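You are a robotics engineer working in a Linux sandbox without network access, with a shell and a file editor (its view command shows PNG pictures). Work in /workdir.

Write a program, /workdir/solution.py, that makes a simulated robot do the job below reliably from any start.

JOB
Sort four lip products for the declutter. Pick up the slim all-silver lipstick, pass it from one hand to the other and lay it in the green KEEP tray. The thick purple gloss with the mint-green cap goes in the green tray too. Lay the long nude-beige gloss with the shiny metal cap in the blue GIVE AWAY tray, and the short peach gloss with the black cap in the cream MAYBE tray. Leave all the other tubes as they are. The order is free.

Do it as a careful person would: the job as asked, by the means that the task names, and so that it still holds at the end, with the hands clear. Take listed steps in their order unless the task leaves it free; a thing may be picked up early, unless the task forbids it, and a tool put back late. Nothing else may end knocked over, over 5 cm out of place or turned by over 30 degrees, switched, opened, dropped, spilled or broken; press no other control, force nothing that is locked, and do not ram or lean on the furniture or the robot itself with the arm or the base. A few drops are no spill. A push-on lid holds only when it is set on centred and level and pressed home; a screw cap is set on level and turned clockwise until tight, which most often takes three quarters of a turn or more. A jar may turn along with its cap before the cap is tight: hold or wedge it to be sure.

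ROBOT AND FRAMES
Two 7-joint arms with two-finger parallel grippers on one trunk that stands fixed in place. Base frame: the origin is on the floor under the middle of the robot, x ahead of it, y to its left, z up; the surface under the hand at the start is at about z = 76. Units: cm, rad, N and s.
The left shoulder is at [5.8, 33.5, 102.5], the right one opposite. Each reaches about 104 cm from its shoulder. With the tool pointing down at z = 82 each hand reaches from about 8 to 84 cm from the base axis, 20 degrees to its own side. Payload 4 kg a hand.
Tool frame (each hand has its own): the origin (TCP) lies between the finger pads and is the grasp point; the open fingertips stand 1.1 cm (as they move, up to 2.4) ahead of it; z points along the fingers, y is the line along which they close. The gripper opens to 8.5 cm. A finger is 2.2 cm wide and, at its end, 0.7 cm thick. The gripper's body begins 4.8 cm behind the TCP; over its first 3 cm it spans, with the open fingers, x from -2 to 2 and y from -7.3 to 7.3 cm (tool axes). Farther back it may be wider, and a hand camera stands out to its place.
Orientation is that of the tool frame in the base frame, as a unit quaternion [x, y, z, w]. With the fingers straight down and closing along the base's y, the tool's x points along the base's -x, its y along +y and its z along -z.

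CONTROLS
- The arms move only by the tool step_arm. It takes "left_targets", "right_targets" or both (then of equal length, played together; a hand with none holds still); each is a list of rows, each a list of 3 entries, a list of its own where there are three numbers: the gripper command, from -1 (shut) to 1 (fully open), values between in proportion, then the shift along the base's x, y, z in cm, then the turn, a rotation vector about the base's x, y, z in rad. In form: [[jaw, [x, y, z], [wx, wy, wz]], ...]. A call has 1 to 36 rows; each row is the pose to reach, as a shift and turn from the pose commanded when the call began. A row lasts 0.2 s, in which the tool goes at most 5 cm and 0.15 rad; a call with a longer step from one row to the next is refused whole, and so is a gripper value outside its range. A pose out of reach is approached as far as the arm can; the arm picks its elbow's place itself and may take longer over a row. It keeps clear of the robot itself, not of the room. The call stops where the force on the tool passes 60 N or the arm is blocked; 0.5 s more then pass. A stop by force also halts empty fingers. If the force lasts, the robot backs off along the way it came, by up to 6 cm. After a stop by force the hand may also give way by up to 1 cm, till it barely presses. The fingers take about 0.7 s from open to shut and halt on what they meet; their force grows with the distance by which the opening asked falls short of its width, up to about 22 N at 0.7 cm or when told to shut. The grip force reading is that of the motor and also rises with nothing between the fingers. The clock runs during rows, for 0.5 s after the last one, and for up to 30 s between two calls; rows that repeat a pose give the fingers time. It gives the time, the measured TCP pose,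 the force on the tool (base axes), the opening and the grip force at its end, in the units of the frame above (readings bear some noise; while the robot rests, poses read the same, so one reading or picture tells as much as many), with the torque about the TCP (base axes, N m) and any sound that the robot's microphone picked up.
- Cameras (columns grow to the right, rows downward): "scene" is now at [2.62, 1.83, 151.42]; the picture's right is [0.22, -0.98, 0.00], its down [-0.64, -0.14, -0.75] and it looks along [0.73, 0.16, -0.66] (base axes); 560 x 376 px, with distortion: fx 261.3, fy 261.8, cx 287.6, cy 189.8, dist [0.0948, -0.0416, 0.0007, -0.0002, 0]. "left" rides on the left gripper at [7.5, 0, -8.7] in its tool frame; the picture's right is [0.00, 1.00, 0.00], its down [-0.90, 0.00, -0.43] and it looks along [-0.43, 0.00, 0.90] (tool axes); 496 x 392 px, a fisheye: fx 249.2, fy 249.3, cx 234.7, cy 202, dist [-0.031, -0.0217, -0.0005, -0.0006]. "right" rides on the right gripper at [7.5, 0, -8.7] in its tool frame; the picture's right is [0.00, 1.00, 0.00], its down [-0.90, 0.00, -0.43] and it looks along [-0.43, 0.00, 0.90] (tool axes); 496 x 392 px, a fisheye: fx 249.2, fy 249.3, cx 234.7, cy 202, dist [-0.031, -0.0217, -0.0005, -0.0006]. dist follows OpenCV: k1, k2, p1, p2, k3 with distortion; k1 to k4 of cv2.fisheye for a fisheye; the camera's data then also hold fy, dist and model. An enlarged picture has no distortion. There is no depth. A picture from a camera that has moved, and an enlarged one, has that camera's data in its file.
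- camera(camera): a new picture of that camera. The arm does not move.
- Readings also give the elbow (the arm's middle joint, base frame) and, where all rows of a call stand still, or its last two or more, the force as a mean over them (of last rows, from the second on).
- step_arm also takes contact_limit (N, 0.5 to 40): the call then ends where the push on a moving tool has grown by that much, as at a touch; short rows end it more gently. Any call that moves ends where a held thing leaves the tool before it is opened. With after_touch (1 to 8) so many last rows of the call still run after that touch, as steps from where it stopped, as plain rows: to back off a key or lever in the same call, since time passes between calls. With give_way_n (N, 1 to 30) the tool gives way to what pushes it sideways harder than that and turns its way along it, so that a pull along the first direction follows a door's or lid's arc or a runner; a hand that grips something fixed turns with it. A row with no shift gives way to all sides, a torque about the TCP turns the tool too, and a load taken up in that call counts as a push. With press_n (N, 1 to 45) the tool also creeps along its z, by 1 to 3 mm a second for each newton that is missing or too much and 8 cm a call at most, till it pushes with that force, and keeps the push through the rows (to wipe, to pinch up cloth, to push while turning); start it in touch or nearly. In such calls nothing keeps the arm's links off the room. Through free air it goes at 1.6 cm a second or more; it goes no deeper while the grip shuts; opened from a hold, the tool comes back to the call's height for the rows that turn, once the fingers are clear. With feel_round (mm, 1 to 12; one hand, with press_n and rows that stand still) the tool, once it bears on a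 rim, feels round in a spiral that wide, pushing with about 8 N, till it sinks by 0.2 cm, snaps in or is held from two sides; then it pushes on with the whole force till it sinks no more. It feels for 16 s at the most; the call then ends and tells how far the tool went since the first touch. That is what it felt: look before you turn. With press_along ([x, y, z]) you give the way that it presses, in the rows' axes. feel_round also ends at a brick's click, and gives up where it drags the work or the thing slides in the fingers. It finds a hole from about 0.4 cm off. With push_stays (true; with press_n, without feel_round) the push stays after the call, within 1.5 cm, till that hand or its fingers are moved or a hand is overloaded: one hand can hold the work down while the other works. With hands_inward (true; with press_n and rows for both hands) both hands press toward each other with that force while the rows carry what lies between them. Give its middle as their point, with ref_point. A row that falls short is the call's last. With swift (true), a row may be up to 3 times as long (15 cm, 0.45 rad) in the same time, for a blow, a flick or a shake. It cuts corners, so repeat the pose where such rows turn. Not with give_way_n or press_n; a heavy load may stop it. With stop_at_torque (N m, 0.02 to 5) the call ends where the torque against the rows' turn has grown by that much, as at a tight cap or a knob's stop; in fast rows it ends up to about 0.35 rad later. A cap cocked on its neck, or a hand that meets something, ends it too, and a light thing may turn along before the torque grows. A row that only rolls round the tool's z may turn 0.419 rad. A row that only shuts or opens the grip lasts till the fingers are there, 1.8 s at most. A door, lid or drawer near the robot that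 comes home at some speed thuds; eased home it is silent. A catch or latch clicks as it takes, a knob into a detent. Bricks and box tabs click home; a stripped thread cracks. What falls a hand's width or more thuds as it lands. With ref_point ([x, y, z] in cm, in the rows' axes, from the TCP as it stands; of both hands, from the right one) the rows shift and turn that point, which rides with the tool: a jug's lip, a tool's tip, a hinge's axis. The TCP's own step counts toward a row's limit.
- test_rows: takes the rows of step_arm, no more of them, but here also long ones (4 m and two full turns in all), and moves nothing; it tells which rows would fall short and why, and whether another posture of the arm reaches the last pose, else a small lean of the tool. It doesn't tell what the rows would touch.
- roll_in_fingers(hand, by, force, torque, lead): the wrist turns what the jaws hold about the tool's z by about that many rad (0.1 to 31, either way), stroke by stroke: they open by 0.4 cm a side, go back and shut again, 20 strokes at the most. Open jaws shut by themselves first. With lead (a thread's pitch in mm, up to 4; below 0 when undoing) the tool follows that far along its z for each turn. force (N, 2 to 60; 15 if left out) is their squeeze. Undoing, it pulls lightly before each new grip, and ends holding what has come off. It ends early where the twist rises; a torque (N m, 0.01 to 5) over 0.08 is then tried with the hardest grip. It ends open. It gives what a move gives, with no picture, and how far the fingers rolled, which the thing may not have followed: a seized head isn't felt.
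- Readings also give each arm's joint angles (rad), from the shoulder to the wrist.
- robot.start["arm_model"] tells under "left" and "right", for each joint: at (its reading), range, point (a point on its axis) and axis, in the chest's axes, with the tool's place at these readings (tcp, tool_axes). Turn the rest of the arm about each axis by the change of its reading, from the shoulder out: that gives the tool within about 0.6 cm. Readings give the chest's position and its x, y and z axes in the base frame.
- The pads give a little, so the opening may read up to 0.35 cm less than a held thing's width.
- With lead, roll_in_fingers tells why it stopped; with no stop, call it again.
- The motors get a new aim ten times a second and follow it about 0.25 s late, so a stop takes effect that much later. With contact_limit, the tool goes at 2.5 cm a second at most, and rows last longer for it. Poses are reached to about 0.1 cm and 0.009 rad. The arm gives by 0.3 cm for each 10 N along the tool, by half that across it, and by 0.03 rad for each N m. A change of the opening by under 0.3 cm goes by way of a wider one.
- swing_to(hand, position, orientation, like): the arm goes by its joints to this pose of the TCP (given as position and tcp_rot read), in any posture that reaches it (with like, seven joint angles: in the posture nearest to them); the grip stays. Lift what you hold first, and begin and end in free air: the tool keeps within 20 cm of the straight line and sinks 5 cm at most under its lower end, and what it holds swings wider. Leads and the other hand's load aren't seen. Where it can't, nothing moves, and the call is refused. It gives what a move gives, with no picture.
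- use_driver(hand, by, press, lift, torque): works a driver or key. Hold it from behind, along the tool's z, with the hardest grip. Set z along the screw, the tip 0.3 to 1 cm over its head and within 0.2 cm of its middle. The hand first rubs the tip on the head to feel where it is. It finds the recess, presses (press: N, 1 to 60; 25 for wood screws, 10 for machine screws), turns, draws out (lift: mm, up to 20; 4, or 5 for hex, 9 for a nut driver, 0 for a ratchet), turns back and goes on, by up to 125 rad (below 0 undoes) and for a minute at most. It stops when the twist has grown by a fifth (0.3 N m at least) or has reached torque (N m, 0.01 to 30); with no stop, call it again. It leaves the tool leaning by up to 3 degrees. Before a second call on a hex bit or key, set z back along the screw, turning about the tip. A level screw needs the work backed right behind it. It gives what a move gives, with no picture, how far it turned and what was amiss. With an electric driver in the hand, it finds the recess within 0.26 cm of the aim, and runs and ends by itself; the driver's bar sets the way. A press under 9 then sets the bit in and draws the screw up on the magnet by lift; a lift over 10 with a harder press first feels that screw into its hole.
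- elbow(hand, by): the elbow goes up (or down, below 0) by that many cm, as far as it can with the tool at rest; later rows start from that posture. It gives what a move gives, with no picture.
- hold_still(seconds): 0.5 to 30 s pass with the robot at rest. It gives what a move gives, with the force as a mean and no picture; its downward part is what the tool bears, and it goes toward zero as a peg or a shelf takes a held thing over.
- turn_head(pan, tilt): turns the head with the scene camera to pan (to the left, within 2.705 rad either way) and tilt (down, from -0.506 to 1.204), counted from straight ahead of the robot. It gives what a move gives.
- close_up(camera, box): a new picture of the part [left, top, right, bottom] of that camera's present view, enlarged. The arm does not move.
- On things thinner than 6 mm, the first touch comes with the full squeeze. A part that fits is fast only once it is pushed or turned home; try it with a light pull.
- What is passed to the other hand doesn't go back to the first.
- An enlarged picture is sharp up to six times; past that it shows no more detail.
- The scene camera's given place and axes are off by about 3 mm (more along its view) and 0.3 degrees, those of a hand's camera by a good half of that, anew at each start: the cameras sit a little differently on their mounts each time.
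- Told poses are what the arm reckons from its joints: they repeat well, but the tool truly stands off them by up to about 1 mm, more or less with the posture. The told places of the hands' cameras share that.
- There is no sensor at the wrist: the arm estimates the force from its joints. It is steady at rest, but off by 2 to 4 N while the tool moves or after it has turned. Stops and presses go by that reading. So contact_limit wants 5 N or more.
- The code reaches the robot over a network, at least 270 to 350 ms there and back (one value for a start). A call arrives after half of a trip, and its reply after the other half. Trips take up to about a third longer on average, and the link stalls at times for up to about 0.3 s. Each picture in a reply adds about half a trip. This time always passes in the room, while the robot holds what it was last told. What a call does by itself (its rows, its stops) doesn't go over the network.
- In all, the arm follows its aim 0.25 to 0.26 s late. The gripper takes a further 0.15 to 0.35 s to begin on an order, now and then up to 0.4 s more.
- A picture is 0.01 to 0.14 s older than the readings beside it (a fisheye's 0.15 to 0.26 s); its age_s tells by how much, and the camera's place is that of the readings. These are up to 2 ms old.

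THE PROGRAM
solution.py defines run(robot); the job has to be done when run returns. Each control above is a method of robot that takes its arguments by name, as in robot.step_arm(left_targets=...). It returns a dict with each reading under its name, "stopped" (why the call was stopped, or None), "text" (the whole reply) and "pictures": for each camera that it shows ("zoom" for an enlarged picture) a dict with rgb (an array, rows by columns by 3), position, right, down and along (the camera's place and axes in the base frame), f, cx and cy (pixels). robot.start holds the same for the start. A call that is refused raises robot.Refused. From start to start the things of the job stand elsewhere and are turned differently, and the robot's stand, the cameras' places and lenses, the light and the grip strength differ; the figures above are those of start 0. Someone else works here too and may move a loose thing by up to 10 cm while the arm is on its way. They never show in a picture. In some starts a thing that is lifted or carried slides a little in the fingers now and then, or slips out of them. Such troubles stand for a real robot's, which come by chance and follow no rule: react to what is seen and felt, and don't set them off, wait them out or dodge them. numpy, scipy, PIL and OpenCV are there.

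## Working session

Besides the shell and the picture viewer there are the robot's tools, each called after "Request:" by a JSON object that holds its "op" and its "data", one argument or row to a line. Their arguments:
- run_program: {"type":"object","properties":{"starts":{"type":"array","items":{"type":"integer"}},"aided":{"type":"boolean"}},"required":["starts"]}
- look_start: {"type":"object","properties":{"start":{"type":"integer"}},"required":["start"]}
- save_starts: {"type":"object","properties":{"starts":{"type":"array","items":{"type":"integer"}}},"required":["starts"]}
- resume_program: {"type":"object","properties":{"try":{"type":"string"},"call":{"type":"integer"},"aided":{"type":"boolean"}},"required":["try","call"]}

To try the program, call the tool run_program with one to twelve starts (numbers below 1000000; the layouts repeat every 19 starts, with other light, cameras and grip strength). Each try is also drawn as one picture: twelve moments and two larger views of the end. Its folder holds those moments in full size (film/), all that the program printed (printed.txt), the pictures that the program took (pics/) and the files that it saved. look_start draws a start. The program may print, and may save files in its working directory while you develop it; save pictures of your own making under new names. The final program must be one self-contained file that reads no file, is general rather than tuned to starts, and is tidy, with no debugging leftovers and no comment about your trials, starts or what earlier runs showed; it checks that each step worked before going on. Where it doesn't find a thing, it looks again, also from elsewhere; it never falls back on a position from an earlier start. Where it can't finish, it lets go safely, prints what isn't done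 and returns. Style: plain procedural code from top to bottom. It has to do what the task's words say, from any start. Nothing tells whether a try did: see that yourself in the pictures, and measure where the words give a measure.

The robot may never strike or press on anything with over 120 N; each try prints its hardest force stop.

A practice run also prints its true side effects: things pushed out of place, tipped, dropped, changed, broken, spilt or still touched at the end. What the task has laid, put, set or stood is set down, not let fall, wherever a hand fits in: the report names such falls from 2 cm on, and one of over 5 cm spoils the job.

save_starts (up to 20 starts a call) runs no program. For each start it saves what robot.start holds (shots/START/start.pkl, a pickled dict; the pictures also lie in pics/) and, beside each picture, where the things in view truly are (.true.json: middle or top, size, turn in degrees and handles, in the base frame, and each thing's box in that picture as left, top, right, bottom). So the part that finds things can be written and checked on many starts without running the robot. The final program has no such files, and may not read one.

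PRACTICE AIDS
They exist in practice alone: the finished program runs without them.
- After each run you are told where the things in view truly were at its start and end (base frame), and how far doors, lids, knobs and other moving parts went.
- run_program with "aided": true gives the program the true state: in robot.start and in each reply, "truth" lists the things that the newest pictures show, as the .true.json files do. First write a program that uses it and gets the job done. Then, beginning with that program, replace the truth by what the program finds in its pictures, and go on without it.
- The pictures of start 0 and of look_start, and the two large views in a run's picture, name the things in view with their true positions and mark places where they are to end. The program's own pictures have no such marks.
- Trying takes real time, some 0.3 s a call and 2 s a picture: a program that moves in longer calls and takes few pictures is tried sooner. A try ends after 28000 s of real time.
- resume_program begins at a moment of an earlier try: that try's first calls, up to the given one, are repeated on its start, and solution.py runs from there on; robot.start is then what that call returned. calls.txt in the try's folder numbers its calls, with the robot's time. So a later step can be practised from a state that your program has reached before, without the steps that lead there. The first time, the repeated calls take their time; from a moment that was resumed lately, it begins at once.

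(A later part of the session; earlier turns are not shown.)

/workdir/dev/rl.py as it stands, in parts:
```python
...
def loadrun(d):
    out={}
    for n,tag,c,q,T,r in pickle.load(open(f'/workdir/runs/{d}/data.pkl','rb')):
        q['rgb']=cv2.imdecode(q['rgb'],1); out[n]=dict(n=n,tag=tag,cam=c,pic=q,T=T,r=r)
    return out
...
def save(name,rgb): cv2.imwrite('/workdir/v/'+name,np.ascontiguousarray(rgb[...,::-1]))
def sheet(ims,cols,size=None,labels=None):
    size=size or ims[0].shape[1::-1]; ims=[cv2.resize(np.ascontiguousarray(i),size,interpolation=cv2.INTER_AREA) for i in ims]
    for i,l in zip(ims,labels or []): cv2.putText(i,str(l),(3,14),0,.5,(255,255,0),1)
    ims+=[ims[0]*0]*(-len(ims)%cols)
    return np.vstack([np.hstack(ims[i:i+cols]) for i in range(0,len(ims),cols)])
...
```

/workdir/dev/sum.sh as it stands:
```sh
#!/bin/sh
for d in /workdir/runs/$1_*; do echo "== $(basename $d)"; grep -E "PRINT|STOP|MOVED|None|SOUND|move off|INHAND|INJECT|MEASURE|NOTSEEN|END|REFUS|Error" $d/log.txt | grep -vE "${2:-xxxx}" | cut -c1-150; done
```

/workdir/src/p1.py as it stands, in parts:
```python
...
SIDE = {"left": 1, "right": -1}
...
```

```bash
cd /workdir && dev/sum.sh 013 "move off|find5 silver lipstick None|NOTSEEN.* 5$|INHAND|MEASURE|has not got" | cut -c1-130 | head -150
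```

```text
== 013_start3801
[17 t46] INJECT drop nude gloss [ 71.61 -17.03  83.29]
[63 t148] INJECT tray cream [-4.1   1.96  0.  ]
[64 t152] INJECT drop peach gloss [67.   17.22 82.29]
[75 t167] INJECT shift peach gloss [-6.11 -0.24  0.  ]
[77 t186] find1 peach gloss None true (array([74.85, 13.48, 76.7 ]), np.float64(1.064650843716541), 90)
[77 t186] PRINT A step failed: the peach gloss is not where it was seen.
[90 t219] STOPPED step_arm stopped in row 3 (right hand): the force on the tool changed by as much as was asked; the commanded pos
[90 t219] PRINT A step failed: the right hand stopped short.
[103 t252] STOPPED step_arm stopped in row 3 (right hand): the force on the tool changed by as much as was asked; the commanded po
[103 t252] PRINT A step failed: the right hand stopped short.
[122 t306] STOPPED step_arm stopped in row 3 (left hand): the force on the tool changed by as much as was asked; the commanded pos
[122 t306] PRINT A step failed: the left hand stopped short.
[139 t347] INJECT drop purple gloss [86.33 27.88 83.18]
[189 t473] STOPPED step_arm stopped in row 3 (right hand): the force on the tool changed by as much as was asked; the commanded po
[189 t473] PRINT A step failed: the right hand stopped short.
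[208 t526] INJECT tray cream [-0.49  6.48  0.  ]
[210 t531] tray 1 cream None {'name': 'maybe tray', 'size': [17.0, 11.5, 2.8], 'yaw': -16.0, 'tilt': 0, 'foot_top_z': [76.0, 78.8]
[229 t574] END real 494 cpu 113
== 013_start3802
[16 t44] INJECT tray blue [-3.57  7.45  0.  ]
[18 t49] tray 1 blue None {'name': 'give away tray', 'size': [17.0, 11.5, 2.8], 'yaw': 20.0, 'tilt': 0, 'foot_top_z': [76.0, 78.8]
[64 t147] INJECT tray green [-5.   -7.61  0.  ]
[65 t150] STOPPED step_arm stopped in row 7 (right hand): the held thing left the tool; the commanded pose is now the measured one
[65 t150] INJECT drop purple gloss [ 69.31 -10.19  83.18]
[76 t165] INJECT shift purple gloss [-3.7  -4.13  0.  ]
[123 t294] INJECT drop silver lipstick [77.22 20.4  82.97]
[136 t319] find1 silver lipstick None true (array([74.1 , 18.06, 77.  ]), np.float64(3.822271061867582), 90)
[140 t331] INJECT shift silver lipstick [-7.55 -4.28  0.  ]
[149 t357] STOPPED step_arm stopped in row 4 (left hand): the force on the tool changed by as much as was asked; the commanded pos
[149 t357] PRINT A step failed: the left hand stopped short.
[171 t404] END real 364 cpu 74
== 013_start3805
[8 t17] INJECT shift nude gloss [-1.14  5.29  0.  ]
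[10 t32] find1 nude gloss None true (array([ 53.07, -18.07,  76.7 ]), np.float64(-1.4660765716752369), 90)
[10 t32] PRINT A step failed: the nude gloss is not where it was seen.
[26 t71] INJECT drop nude gloss [ 82.83 -19.12  83.25]
[37 t86] INJECT shift peach gloss [-5.7   1.25  0.  ]
[39 t106] find1 peach gloss None true (array([59.85, 17.35, 76.7 ]), np.float64(0.8901179185171081), 90)
[39 t106] PRINT A step failed: the peach gloss is not where it was seen.
[69 t167] find5 purple gloss None true (array([ 67.77, -16.  ,  77.1 ]), np.float64(1.3264502315156905), 90)
[71 t178] find1 purple gloss None true (array([ 67.77, -16.  ,  77.1 ]), np.float64(1.3264502315156905), 90)
[73 t183] find1 purple gloss None true (array([ 67.77, -16.  ,  77.1 ]), np.float64(1.3264502315156905), 90)
[75 t188] find1 purple gloss None true (array([ 67.77, -16.  ,  77.1 ]), np.float64(1.3264502315156905), 90)
[79 t201] find1 purple gloss None true (array([ 67.77, -16.  ,  77.1 ]), np.float64(1.3264502315156905), 90)
[83 t213] find1 purple gloss None true (array([ 67.77, -16.  ,  77.1 ]), np.float64(1.3264502315156905), 90)
[85 t218] find1 purple gloss None true (array([ 67.77, -16.  ,  77.1 ]), np.float64(1.3264502315156905), 90)
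[97 t250] INJECT tray green [-7.49  0.68  0.  ]
[98 t253] INJECT drop purple gloss [69.31 11.25 83.23]
[118 t297] INJECT drop purple gloss [75.7  17.55 83.19]
[138 t345] INJECT drop silver lipstick [58.16 -0.73 82.45]
[185 t468] END real 396 cpu 71
== 013_start3808
[16 t42] INJECT tray blue [-6.5  -5.01  0.  ]
[17 t45] INJECT drop nude gloss [ 62.36 -22.95  83.26]
[18 t47] MOVED coral lip gloss [61.7, -18.2, 76.7] [63.3, -18.3, 76.7] -4.0 177.0
[18 t47] MOVED clear lip gloss [60.4, -15.2, 76.7] [52.0, -13.4, 76.7] 176.0 169.0
[23 t60] MOVED clear lip gloss [52.0, -13.4, 76.7] [49.5, -12.9, 76.7] 169.0 -11.0
[28 t60] INJECT shift nude gloss [4.06 0.48 0.  ]
[30 t76] find1 nude gloss None true (array([ 59.95, -21.76,  76.7 ]), np.float64(4.5553093477052), 90)
[30 t76] PRINT A step failed: the nude gloss is not where it was seen.
[46 t112] INJECT drop nude gloss [ 77.03 -25.23  83.26]
[57 t127] find5 nude gloss None true (array([ 76.28, -23.02,  78.51]), np.float64(4.066617157146788), 75)
[59 t137] find1 nude gloss None true (array([ 76.28, -23.02,  78.51]), np.float64(4.066617157146788), 75)
[63 t148] find1 nude gloss None true (array([ 76.28, -23.02,  78.51]), np.float64(4.066617157146788), 75)
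[65 t153] find1 nude gloss None true (array([ 76.28, -23.02,  78.51]), np.float64(4.066617157146788), 75)
[69 t165] find5 nude gloss None true (array([ 76.28, -23.02,  78.51]), np.float64(4.066617157146788), 75)
[71 t169] NOTSEEN nude gloss 1
[73 t172] NOTSEEN nude gloss 1
[75 t175] NOTSEEN nude gloss 1
[81 t189] STOPPED step_arm stopped in row 3 (right hand): the force on the tool changed by as much as was asked; the commanded pos
[81 t189] PRINT A step failed: the right hand stopped short.
[88 t195] find5 nude gloss None true (array([ 76.06, -22.8 ,  78.51]), np.float64(4.049163864626845), 75)
[90 t206] find5 nude gloss None true (array([ 76.06, -22.8 ,  78.51]), np.float64(4.049163864626845), 75)
[92 t210] NOTSEEN nude gloss 1
[94 t213] NOTSEEN nude gloss 1
[96 t216] NOTSEEN nude gloss 1
[102 t230] STOPPED step_arm stopped in row 3 (right hand): the force on the tool changed by as much as was asked; the commanded po
[102 t230] PRINT A step failed: the right hand stopped short.
[117 t267] INJECT tray cream [-2.43  3.86  0.  ]
[118 t271] INJECT drop peach gloss [68.06  7.51 82.37]
[184 t423] INJECT drop silver lipstick [58.16 -0.89 82.38]
[229 t527] find5 nude gloss None true (array([ 75.96, -22.7 ,  78.51]), np.float64(4.049163864626845), 75)
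[231 t539] find5 nude gloss None true (array([ 75.96, -22.7 ,  78.51]), np.float64(4.049163864626845), 75)
[233 t542] NOTSEEN nude gloss 1
[235 t546] NOTSEEN nude gloss 1
[237 t549] NOTSEEN nude gloss 1
[243 t563] STOPPED step_arm stopped in row 4 (right hand): the force on the tool changed by as much as was asked; the commanded po
[243 t563] PRINT A step failed: the right hand stopped short.
[250 t569] find5 nude gloss None true (array([ 75.96, -22.6 ,  78.51]), np.float64(4.049163864626845), 75)
[252 t580] find5 nude gloss None true (array([ 75.96, -22.6 ,  78.51]), np.float64(4.049163864626845), 75)
[254 t584] NOTSEEN nude gloss 1
[256 t586] NOTSEEN nude gloss 1
[258 t590] NOTSEEN nude gloss 1
[264 t603] STOPPED step_arm stopped in row 3 (right hand): the force on the tool changed by as much as was asked; the commanded po
[264 t603] PRINT A step failed: the right hand stopped short.
[271 t609] find5 nude gloss None true (array([ 75.96, -22.6 ,  78.51]), np.float64(4.049163864626845), 75)
[273 t620] find5 nude gloss None true (array([ 75.96, -22.6 ,  78.51]), np.float64(4.049163864626845), 75)
[275 t624] NOTSEEN nude gloss 1
[277 t627] NOTSEEN nude gloss 1
[279 t630] NOTSEEN nude gloss 1
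[285 t645] STOPPED step_arm stopped in row 3 (right hand): the force on the tool changed by as much as was asked; the commanded po
[285 t645] PRINT A step failed: the right hand stopped short.
[292 t651] find5 nude gloss None true (array([ 75.86, -22.5 ,  78.51]), np.float64(4.049163864626845), 75)
[294 t662] find5 nude gloss None true (array([ 75.86, -22.5 ,  78.51]), np.float64(4.049163864626845), 75)
[296 t666] NOTSEEN nude gloss 1
[298 t669] NOTSEEN nude gloss 1
[300 t672] NOTSEEN nude gloss 1
[308 t690] STOPPED step_arm stopped in row 3 (right hand): the force on the tool changed by as much as was asked; the commanded po
[308 t690] PRINT A step failed: the right hand stopped short.
[315 t696] find5 nude gloss None true (array([ 75.86, -22.5 ,  78.51]), np.float64(4.049163864626845), 75)
[317 t706] find5 nude gloss None true (array([ 75.86, -22.5 ,  78.51]), np.float64(4.049163864626845), 75)
[319 t710] NOTSEEN nude gloss 1
[321 t713] NOTSEEN nude gloss 1
[323 t716] NOTSEEN nude gloss 1
[329 t730] STOPPED step_arm stopped in row 4 (right hand): the force on the tool changed by as much as was asked; the commanded po
[329 t730] PRINT A step failed: the right hand stopped short.
[340 t754] PRINT Not done: the nude gloss is not in the blue tray.
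[340 t754] END real 657 cpu 142
== 013_start3810
[84 t197] INJECT tray green [-3.58 -7.44  0.  ]
[86 t202] tray 1 green None {'name': 'keep tray', 'size': [17.0, 11.5, 2.8], 'yaw': 94.0, 'tilt': 0, 'foot_top_z': [76.0, 78.8], '
[123 t293] INJECT drop silver lipstick [55.81  3.66 82.9 ]
[124 t295] SOUND heard: thud
[136 t322] find1 silver lipstick None true (array([50.36,  2.87, 76.6 ]), np.float64(3.07177948351002), 90)
[140 t336] find1 silver lipstick None true (array([50.36,  2.87, 76.6 ]), np.float64(3.07177948351002), 90)
[142 t341] find1 silver lipstick None true (array([50.36,  2.87, 76.6 ]), np.float64(3.07177948351002), 90)
[146 t352] find1 silver lipstick None true (array([50.36,  2.87, 76.6 ]), np.float64(3.07177948351002), 90)
[150 t365] find1 silver lipstick None true (array([50.36,  2.87, 76.6 ]), np.float64(3.07177948351002), 90)
[152 t370] INJECT shift silver lipstick [-8.85 -2.12  0.  ]
[162 t393] INJECT tray green [-4.65  4.02  0.  ]
[164 t398] tray 1 green None {'name': 'keep tray', 'size': [17.0, 11.5, 2.8], 'yaw': 94.0, 'tilt': 0, 'foot_top_z': [76.0, 78.8], 
[183 t444] END real 373 cpu 55
== 013_start3813
[8 t17] INJECT shift nude gloss [7.93 1.77 0.  ]
[20 t55] INJECT drop nude gloss [ 65.53 -24.43  83.3 ]
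[40 t107] PRINT A step failed: the right hand stopped short.
[58 t155] PRINT A step failed: the right hand stopped short.
[59 t158] MOVED coral lip gloss [66.8, -23.3, 76.7] [67.5, -23.3, 76.7] -4.0 -4.0
[74 t202] PRINT A step failed: the right hand stopped short.
[136 t358] INJECT drop peach gloss [54.16 -0.75 83.2 ]
[155 t400] INJECT tray cream [-3.61  7.02  0.  ]
[157 t406] tray 1 cream None {'name': 'maybe tray', 'size': [17.0, 11.5, 2.8], 'yaw': -159.0, 'tilt': 0, 'foot_top_z': [76.0, 78.8
[181 t453] INJECT drop purple gloss [ 62.52 -11.58  83.04]
[182 t455] MOVED clear lip gloss [65.8, -20.0, 76.7] [66.1, -20.0, 76.7] 175.0 171.0
[182 t455] MOVED coral lip gloss [67.5, -23.3, 76.7] [68.5, -23.4, 76.7] -4.0 173.0
[200 t493] INJECT tray green [-1.21  6.16  0.  ]
[201 t498] INJECT drop purple gloss [89.72 23.44 83.18]
[250 t621] END real 480 cpu 86
```

```bash
cd /workdir/dev && cat > pk.py <<'E'
from rl import *
ims=[];lab=[]
for a in sys.argv[1:]:
    d,n=a.split(':'); R=loadrun(d); n=max(k for k in R if k<=int(n) and R[k]['cam'] in SIDE); ims.append(R[n]['pic']['rgb'][40:330,70:420]); lab.append(d[9:]+':'+str(n))
save('a.png',sheet(ims,4,None,lab))
E
python pk.py 013_start3808:79 013_start3801:88 013_start3801:120 013_start3801:187 013_start3802:147 013_start3813:38 013_start3813:56 013_start3813:72 013_start3805:10 013_start3805:39 013_start3810:136 013_start3802:136
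cd ../runs; sed -n '/^\[84 /,/^\[136 /p;/^\[170 /,/^\[210 /p' 013_start3801/log.txt | cut -c1-140 | grep -v "tray 1"; sed -n '/^\[31 /,/^\[92 /p' 013_start3813/log.txt | cut -c1-140
```

```text
[84 t193] find5 peach gloss [75.08 12.68 76.7 ] 61 s0.91 err [-0.59 -0.59] 0 z76.7 tilt90
[84 t193] grasp right c14.9 p35 ends0 mid[-0.59  0.    2.09] ax[0.82 0.   0.57] tray 3.8
[86 t212] find1 peach gloss [74.84 13.73 76.7 ] 60 s0.90 err [0.21 0.14] -1 z76.7 tilt90
[86 t212] grasp right c12.4 p30 ends0 mid[1.21 0.   3.11] ax[0.87 0.   0.5 ] tray 3.8
[90 t219] STOPPED step_arm stopped in row 3 (right hand): the force on the tool changed by as much as was asked; the commanded pose now lies
[90 t219] move off right [ 0.12  0.01  2.38 -0.    0.   -0.  ] goal [73.57 11.41 78.79  1.05  0.52  0.  ] [0.311, 1.201, -0.522, 0.803, 0.26
[90 t219] PRINT A step failed: the right hand stopped short.
[97 t225] find5 peach gloss [75.08 12.68 76.7 ] 61 s0.91 err [-0.59 -0.59] 0 z76.7 tilt90
[97 t225] grasp right c15.0 p35 ends0 mid[-0.59  0.    2.09] ax[0.82 0.   0.57] tray 3.8
[99 t245] find1 peach gloss [74.84 13.73 76.7 ] 60 s0.92 err [0.21 0.14] -1 z76.7 tilt90
[99 t245] grasp right c12.4 p30 ends0 mid[1.21 0.   3.11] ax[0.87 0.   0.5 ] tray 3.8
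[103 t252] STOPPED step_arm stopped in row 3 (right hand): the force on the tool changed by as much as was asked; the commanded pose now lie
[103 t252] move off right [ 0.32 -0.06  2.36 -0.    0.01 -0.02] goal [73.5  11.45 78.79  1.05  0.52  0.  ] [0.307, 1.196, -0.525, 0.824, 0.2
[103 t252] PRINT A step failed: the right hand stopped short.
[110 t258] find5 peach gloss [75.08 12.68 76.7 ] 61 s0.91 err [-0.59 -0.59] 0 z76.7 tilt90
[110 t258] grasp right c15.0 p35 ends0 mid[-0.59  0.    2.09] ax[0.82 0.   0.57] tray 3.8
[112 t278] find1 peach gloss [74.8  13.66 76.7 ] 60 s0.91 err [0.13 0.14] -1 z76.7 tilt90
[112 t278] grasp left c12.5 p0 ends1 mid[0.6  0.   1.29] ax[ 0 -1  0] tray 8.5
[116 t291] find1 peach gloss [74.8  13.45 76.7 ] 60 s0.73 err [-0.05  0.04] -1 z76.7 tilt90
[116 t291] grasp left c11.8 p25 ends0 mid[1.4  0.   2.97] ax[0.91 0.   0.42] tray 3.8
[118 t298] find1 peach gloss [74.91 13.53 76.7 ] 60 s0.94 err [ 0.07 -0.03] -1 z76.7 tilt90
[118 t298] grasp left c11.6 p20 ends0 mid[1.63 0.   2.82] ax[0.94 0.   0.34] tray 3.8
[122 t306] STOPPED step_arm stopped in row 3 (left hand): the force on the tool changed by as much as was asked; the commanded pose now lies
[122 t306] move off left [ 0.29 -0.17  2.34 -0.    0.   -0.01] goal [73.55 11.2  78.79  1.05  0.35  0.  ] [0.511, 1.189, 0.188, 0.641, 0.18,
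[122 t306] PRINT A step failed: the left hand stopped short.
[129 t314] find5 purple gloss [ 67.82 -11.97  77.12] 79 s0.82 err [-0.93 -0.28] 3 z77.1 tilt90
[129 t314] grasp left c5.5 p45 ends0 mid[-0.39  0.    1.71] ax[-0.71 -0.   -0.71] tray 4.6
[132 t331] find1 purple gloss [ 67.56 -10.93  77.12] 77 s0.97 err [0.02 0.23] 1 z77.1 tilt90
[132 t331] grasp left c3.6 p40 ends0 mid[-0.32  0.    1.76] ax[-0.77 -0.   -0.64] tray 4.6
[137 t341] jaw left 1.14 w 2.32 F 43.0 [-0.7, 0.7, -1.0] [ 67.78 -10.01  78.72]
[138 t343] place left c0.6 [ 86.9   29.06  79.08 -30.    40.     0.  ]
[139 t347] INJECT drop purple gloss [86.33 27.88 83.18]
[140 t349] INHAND left purple gloss [-2.13 -1.1   3.71] dtilt 0 w 4.12
[141 t351] INHAND left purple gloss [-3.33  0.25  5.27] dtilt 0 w 4.12
[142 t353] INHAND left purple gloss [-2.01  0.25  3.75] dtilt 0 w 1.12
[143 t355] jaw left 4.24 w 4.2 F 0.0 [0.3, 1.6, -1.6] [86.89 29.05 83.14]
[143 t355] PRINT A step failed: the left hand has not got the purple gloss.
[150 t360] find5 purple gloss [88.81 26.83 77.52] 169 s0.84 err [-0.74  1.07] 0 z77.4 tilt90
[150 t360] find5 purple gloss [88.83 26.81 77.52] 168 s0.83 err [-0.76  1.08] -1 z77.4 tilt90
[150 t360] find5 silver lipstick [63.1   1.84 76.62] 69 s0.86 err [-0.71 -0.49] 1 z76.6 tilt90
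[150 t360] grasp right c4.6 p5 ends0 mid[-2.69  0.    1.8 ] ax[1.   0.   0.09] hand 3.6
[152 t378] find1 silver lipstick [62.76  2.73 76.62] 68 s0.82 err [-0.    0.17] 0 z76.6 tilt90
[152 t378] grasp right c2.4 p5 ends0 mid[-2.69  0.    1.8 ] ax[1.   0.   0.09] hand 3.6
[157 t388] jaw right 0.14 w 1.24 F 43.2 [-1.1, 0.1, -0.2] [63.61  5.13 78.64]
[160 t402] INHAND right silver lipstick [-0.13  0.67 -0.63] dtilt 0 w 1.24
[162 t407] MEASURE [ 0.4   0.   -0.25] 0
[165 t414] jaw left 0.14 w 1.16 F 42.5 [0.3, -0.2, 1.1] [48.08  1.77 82.7 ]
[166 t416] INHAND left silver lipstick [-0.23  0.63  0.5 ] dtilt -0 w 1.16
[166 t416] jaw right 2.84 w 2.84 F 0.0 [0.0, 0.9, 1.3] [52.49 -1.85 82.01]
[168 t421] place left c1.4 [80.24 27.18 79.15 36.   15.    0.  ]
[169 t429] INHAND left silver lipstick [ 0.02 -0.22 -0.12] dtilt 2 w 1.16
[170 t429] place left c1.4 [80.31 28.27 79.15 36.   15.    0.  ]
[170 t429] place left c1.4 [80.31 28.27 79.15 36.   15.    0.  ]
[173 t436] jaw left 1.94 w 1.96 F 0.0 [0.5, -1.1, 1.2] [80.3  28.28 79.18]
[173 t436] jaw left 1.94 w 1.96 F 0.0 [0.5, -1.1, 1.2] [80.3  28.28 79.18]
[176 t440] find1 silver lipstick [82.14 29.38 77.02] 35 s0.80 err [-0.27 -0.13] -1 z77.0 tilt90
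[176 t440] find1 silver lipstick [82.14 29.38 77.02] 35 s0.80 err [-0.27 -0.13] -1 z77.0 tilt90
[183 t447] find5 nude gloss [ 82.66 -20.19  77.1 ] -174 s0.68 err [-0.39  1.15] -1 z77.1 tilt90
[183 t447] find5 nude gloss [ 82.66 -20.19  77.1 ] -174 s0.68 err [-0.39  1.15] -1 z77.1 tilt90
[183 t447] find5 peach gloss [75.08 12.68 76.7 ] 61 s0.91 err [-0.59 -0.59] 0 z76.7 tilt90
[183 t447] find5 peach gloss [75.08 12.68 76.7 ] 61 s0.91 err [-0.59 -0.59] 0 z76.7 tilt90
[183 t447] grasp right c15.0 p35 ends0 mid[-0.59  0.    2.09] ax[0.82 0.   0.57] tray 3.8
[183 t447] grasp right c15.0 p35 ends0 mid[-0.59  0.    2.09] ax[0.82 0.   0.57] tray 3.8
[185 t465] find1 peach gloss [74.84 13.73 76.7 ] 60 s0.90 err [0.21 0.14] -1 z76.7 tilt90
[185 t465] find1 peach gloss [74.84 13.73 76.7 ] 60 s0.90 err [0.21 0.14] -1 z76.7 tilt90
[185 t465] grasp right c12.4 p30 ends0 mid[1.21 0.   3.11] ax[0.87 0.   0.5 ] tray 3.8
[185 t465] grasp right c12.4 p30 ends0 mid[1.21 0.   3.11] ax[0.87 0.   0.5 ] tray 3.8
[189 t473] STOPPED step_arm stopped in row 3 (right hand): the force on the tool changed by as much as was asked; the commanded pose now lie
[189 t473] STOPPED step_arm stopped in row 3 (right hand): the force on the tool changed by as much as was asked; the commanded pose now lie
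[189 t473] move off right [ 0.29 -0.03  2.33 -0.01  0.01 -0.02] goal [73.53 11.34 78.79  1.05  0.52  0.  ] [0.311, 1.194, -0.515, 0.824, 0.2
[189 t473] move off right [ 0.29 -0.03  2.33 -0.01  0.01 -0.02] goal [73.53 11.34 78.79  1.05  0.52  0.  ] [0.311, 1.194, -0.515, 0.824, 0.2
[189 t473] PRINT A step failed: the right hand stopped short.
[189 t473] PRINT A step failed: the right hand stopped short.
[196 t479] find5 peach gloss [75.08 12.68 76.7 ] 61 s0.91 err [-0.59 -0.59] 0 z76.7 tilt90
[196 t479] find5 peach gloss [75.08 12.68 76.7 ] 61 s0.91 err [-0.59 -0.59] 0 z76.7 tilt90
[196 t479] grasp right c14.8 p35 ends0 mid[-0.59  0.    2.09] ax[0.82 0.   0.57] tray 3.8
[196 t479] grasp right c14.8 p35 ends0 mid[-0.59  0.    2.09] ax[0.82 0.   0.57] tray 3.8
[198 t498] find1 peach gloss [74.84 13.73 76.7 ] 59 s0.91 err [0.21 0.14] -2 z76.7 tilt90
[198 t498] find1 peach gloss [74.84 13.73 76.7 ] 59 s0.91 err [0.21 0.14] -2 z76.7 tilt90
[198 t498] grasp left c12.1 p0 ends1 mid[0.6  0.   1.29] ax[ 0 -1  0] tray 8.5
[198 t498] grasp left c12.1 p0 ends1 mid[0.6  0.   1.29] ax[ 0 -1  0] tray 8.5
[202 t510] find1 peach gloss [74.66 13.48 76.7 ] 60 s0.71 err [-0.09  0.17] -1 z76.7 tilt90
[202 t510] find1 peach gloss [74.66 13.48 76.7 ] 60 s0.71 err [-0.09  0.17] -1 z76.7 tilt90
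[202 t510] grasp left c10.7 p0 ends1 mid[0.6  0.   1.29] ax[ 0 -1  0] tray 8.5
[202 t510] grasp left c10.7 p0 ends1 mid[0.6  0.   1.29] ax[ 0 -1  0] tray 8.5
[207 t524] jaw left 5.00 w 6.2 F 42.5 [-0.2, 1.4, 0.8] [74.11 13.75 78.  ]
[207 t524] jaw left 5.00 w 6.2 F 42.5 [-0.2, 1.4, 0.8] [74.11 13.75 78.  ]
[208 t526] INHAND left peach gloss [ 0.15 -0.01  0.05] dtilt -1 w 6.2
[208 t526] INHAND left peach gloss [ 0.15 -0.01  0.05] dtilt -1 w 6.2
[208 t526] INJECT tray cream [-0.49  6.48  0.  ]
[208 t526] INJECT tray cream [-0.49  6.48  0.  ]
[208 t526] place left c1.5 [81.51 14.29 78.48 12.   20.    0.  ]
[208 t526] place left c1.5 [81.51 14.29 78.48 12.   20.    0.  ]
[209 t531] move off left [ 0.06  0.04  0.15 -0.    0.   -0.  ] goal [81.51 14.29 82.21  0.21  0.35  0.  ] [0.312, 1.138, 0.014, 0.714, 0.19,
[209 t531] move off left [ 0.06  0.04  0.15 -0.    0.   -0.  ] goal [81.51 14.29 82.21  0.21  0.35  0.  ] [0.312, 1.138, 0.014, 0.714, 0.19,
[210 t531] place left c2.4 [ 80.65   8.83  78.51 -60.    25.     0.  ]
[212 t539] place left c2.1 [ 80.92   8.5   78.51 -54.    25.     0.  ]
[215 t547] jaw left 6.80 w 6.84 F 0.0 [0.9, -0.3, 0.4] [80.93  8.52 78.41]
[218 t550] find1 peach gloss [81.61  7.57 77.1 ] 36 s0.85 err [-0.16  0.07] -1 z77.1 tilt90
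[225 t557] find5 purple gloss [88.84 26.8  77.52] 169 s0.84 err [-0.77  1.09] 0 z77.4 tilt90
[225 t557] find5 silver lipstick None true (array([78.32, 26.76, 77.  ]), np.float64(3.7699111843077517), 90)
[225 t557] NOTSEEN silver lipstick 5
[227 t568] find1 silver lipstick [81.97 29.52 77.02] 36 s0.79 err [-0.33  0.09] 0 z77.0 tilt90
[229 t574] END real 494 cpu 113
[31 t71] find5 nude gloss [ 63.44 -24.04  76.7 ] -90 s0.88 err [0.75 0.68] 1 z76.7 tilt90
[31 t71] grasp right c26.7 p35 ends0 mid[-2.23  0.    0.94] ax[-0.82 -0.   -0.57] tray 2.8
[33 t87] find1 nude gloss [ 62.63 -23.5   76.7 ] -90 s0.86 err [ 0.22 -0.14] 1 z76.7 tilt90
[33 t87] grasp right c16.6 p10 ends0 mid[1.97 0.   2.4 ] ax[0.98 0.   0.17] tray 2.2
[36 t99] find1 nude gloss [ 62.82 -23.05  76.7 ] -89 s0.87 err [-0.23  0.04] 2 z76.7 tilt90
[36 t99] grasp right c16.5 p5 ends0 mid[1.99 0.   2.13] ax[1.   0.   0.09] tray 2.2
[40 t107] move off right [ 0.09 -0.07  0.45 -0.   -0.    0.01] goal [ 62.76 -21.08  78.65  -1.57   0.09   0.  ] [0.628, 1.009, 0.775, 1.321,
[40 t107] PRINT A step failed: the right hand stopped short.
[41 t110] move off right [-0.04 -0.05 -0.35 -0.    0.   -0.  ] goal [ 62.8  -20.72  94.    -1.57   0.09   0.01] [0.642, 0.845, 0.862, 1.141,
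[47 t116] find5 nude gloss [ 63.44 -24.04  76.7 ] -90 s0.89 err [0.75 0.68] 1 z76.7 tilt90
[47 t116] grasp right c25.8 p35 ends0 mid[-2.23  0.    0.94] ax[-0.82 -0.   -0.57] tray 2.8
[49 t131] find1 nude gloss [ 62.71 -23.5   76.7 ] -90 s0.86 err [ 0.22 -0.06] 1 z76.7 tilt90
[49 t131] grasp right c16.6 p10 ends0 mid[1.97 0.   2.4 ] ax[0.98 0.   0.17] tray 2.2
[52 t143] find1 nude gloss [ 62.81 -23.13  76.7 ] -89 s0.86 err [-0.15  0.03] 2 z76.7 tilt90
[52 t143] grasp right c15.1 p35 ends0 mid[1.04 0.   3.24] ax[0.82 0.   0.57] tray 2.2
[54 t147] find1 nude gloss [ 62.83 -23.26  76.7 ] -89 s0.83 err [-0.02  0.06] 2 z76.7 tilt90
[54 t147] grasp right c15.6 p50 ends0 mid[0.56 0.   3.52] ax[0.64 0.   0.77] tray 2.2
[58 t155] move off right [0.04 0.07 0.3  0.   0.   0.  ] goal [ 62.72 -20.16  78.53  -1.55   0.87   0.  ] [0.901, 1.429, 1.059, 0.862, -0.24
[58 t155] PRINT A step failed: the right hand stopped short.
[59 t158] MOVED coral lip gloss [66.8, -23.3, 76.7] [67.5, -23.3, 76.7] -4.0 -4.0
[59 t158] move off right [ 0.03 -0.04 -0.27  0.   -0.   -0.  ] goal [ 62.69 -16.25  94.    -1.55   0.88   0.  ] [0.871, 1.262, 1.084, 0.634,
[65 t165] find5 nude gloss [ 63.44 -24.04  76.7 ] -90 s0.89 err [0.75 0.68] 1 z76.7 tilt90
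[65 t165] grasp right c24.5 p40 ends0 mid[0.88 0.   3.35] ax[-0.77 -0.   -0.64] tray 3.8
[67 t181] find1 nude gloss [ 62.63 -23.41  76.7 ] -89 s0.89 err [ 0.13 -0.14] 2 z76.7 tilt90
[67 t181] grasp right c15.8 p55 ends0 mid[0.4  0.   3.58] ax[0.57 0.   0.82] tray 2.2
[70 t194] find1 nude gloss [ 62.81 -23.13  76.7 ] -89 s0.75 err [-0.15  0.03] 2 z76.7 tilt90
[70 t194] grasp right c16.5 p55 ends0 mid[0.4  0.   3.58] ax[0.57 0.   0.82] tray 2.2
[74 t202] move off right [ 0.01 -0.05  0.35  0.    0.    0.01] goal [ 62.7  -20.01  78.42  -1.55   0.96   0.  ] [0.48, 1.367, -0.382, 0.761,
[74 t202] PRINT A step failed: the right hand stopped short.
[75 t204] move off right [-0.    0.03 -0.32  0.   -0.01 -0.  ] goal [ 62.61 -15.96  94.    -1.55   0.96   0.01] [0.56, 1.236, -0.389, 0.539,
[81 t216] find5 nude gloss [ 63.44 -24.04  76.7 ] -90 s0.91 err [0.75 0.68] 1 z76.7 tilt90
[81 t216] grasp right c22.7 p40 ends0 mid[0.88 0.   3.35] ax[-0.77 -0.   -0.64] tray 3.8
[83 t232] find1 nude gloss [ 62.63 -23.42  76.7 ] -90 s0.88 err [ 0.14 -0.14] 1 z76.7 tilt90
[83 t232] grasp right c15.4 p40 ends0 mid[0.88 0.   3.35] ax[0.77 0.   0.64] tray 2.2
[86 t245] find1 nude gloss [ 62.82 -23.21  76.7 ] -89 s0.82 err [-0.07  0.05] 2 z76.7 tilt90
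[86 t245] grasp right c15.9 p35 ends0 mid[1.04 0.   3.24] ax[0.82 0.   0.57] tray 2.2
[91 t255] jaw right 0.30 w 1.36 F 43.7 [-1.5, -0.1, -0.1] [ 62.75 -20.55  78.77]
[92 t256] INHAND right nude gloss [ 0.02  0.07 -0.  ] dtilt -0 w 1.36
```

View /workdir/v/a.png

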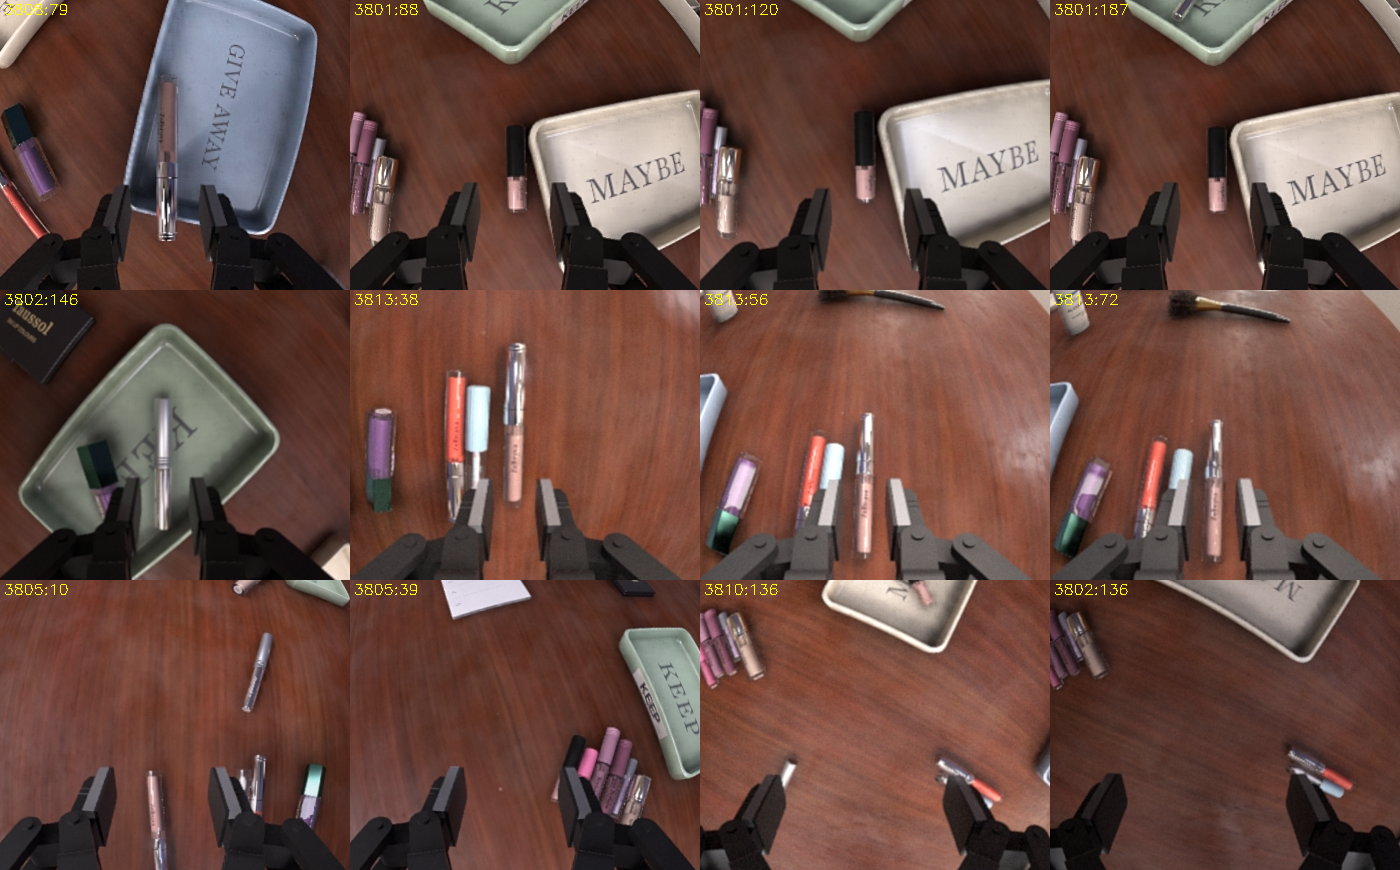

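```bash
cd /workdir/dev && grep -h "find5 silver lipstick None" ../runs/013_start3810/log.txt | head -1; python why.py 013_start3810:134:silver 013_start3805:69:purple 013_start3801:225:silver 012_start1915:133:silver 013_start3808:57:nude 013_start3808:71:nude 011_start4:129:silver 011_start2:121:silver
```

```text
[134 t310] find5 silver lipstick None true (array([50.36,  2.87, 76.6 ]), np.float64(3.07177948351002), 90)
013_start3810:134:silver True False [ 0.55  0.47 -0.03  0.28  0.89 -0.05  0.14  0.51  0.47  0.68  0.61] False
013_start3805:69:purple True False [ 0.32  1.24  0.04  0.09  1.31 -0.11 -0.04  0.37  0.32  0.28  0.59] False
013_start3801:225:silver True False [ 0.52  0.36  0.    0.17  0.73 -0.07  0.09  0.78  0.65  0.48  0.29] False
012_start1915:133:silver True False [ 0.53  1.23 -0.05  0.14  1.25 -0.08  0.12  0.74  0.61  0.31  0.31] False
013_start3808:57:nude False False [0.36 0.5  0.19 0.03 0.7  0.06 0.04 0.   0.62 0.63 0.56] False
013_start3808:71:nude True False [ 0.89  0.6   0.25 -0.03  0.69  0.05  0.02  0.93  0.87  0.85  0.84] True
011_start4:129:silver False False [ 0.25  0.76 -0.09  0.11  0.4  -0.03  0.16  0.18  0.34  0.23  0.14] False
011_start2:121:silver True False [ 0.51  0.6  -0.01  0.12  0.82 -0.07  0.08  0.63  0.72  0.41  0.32] False
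```

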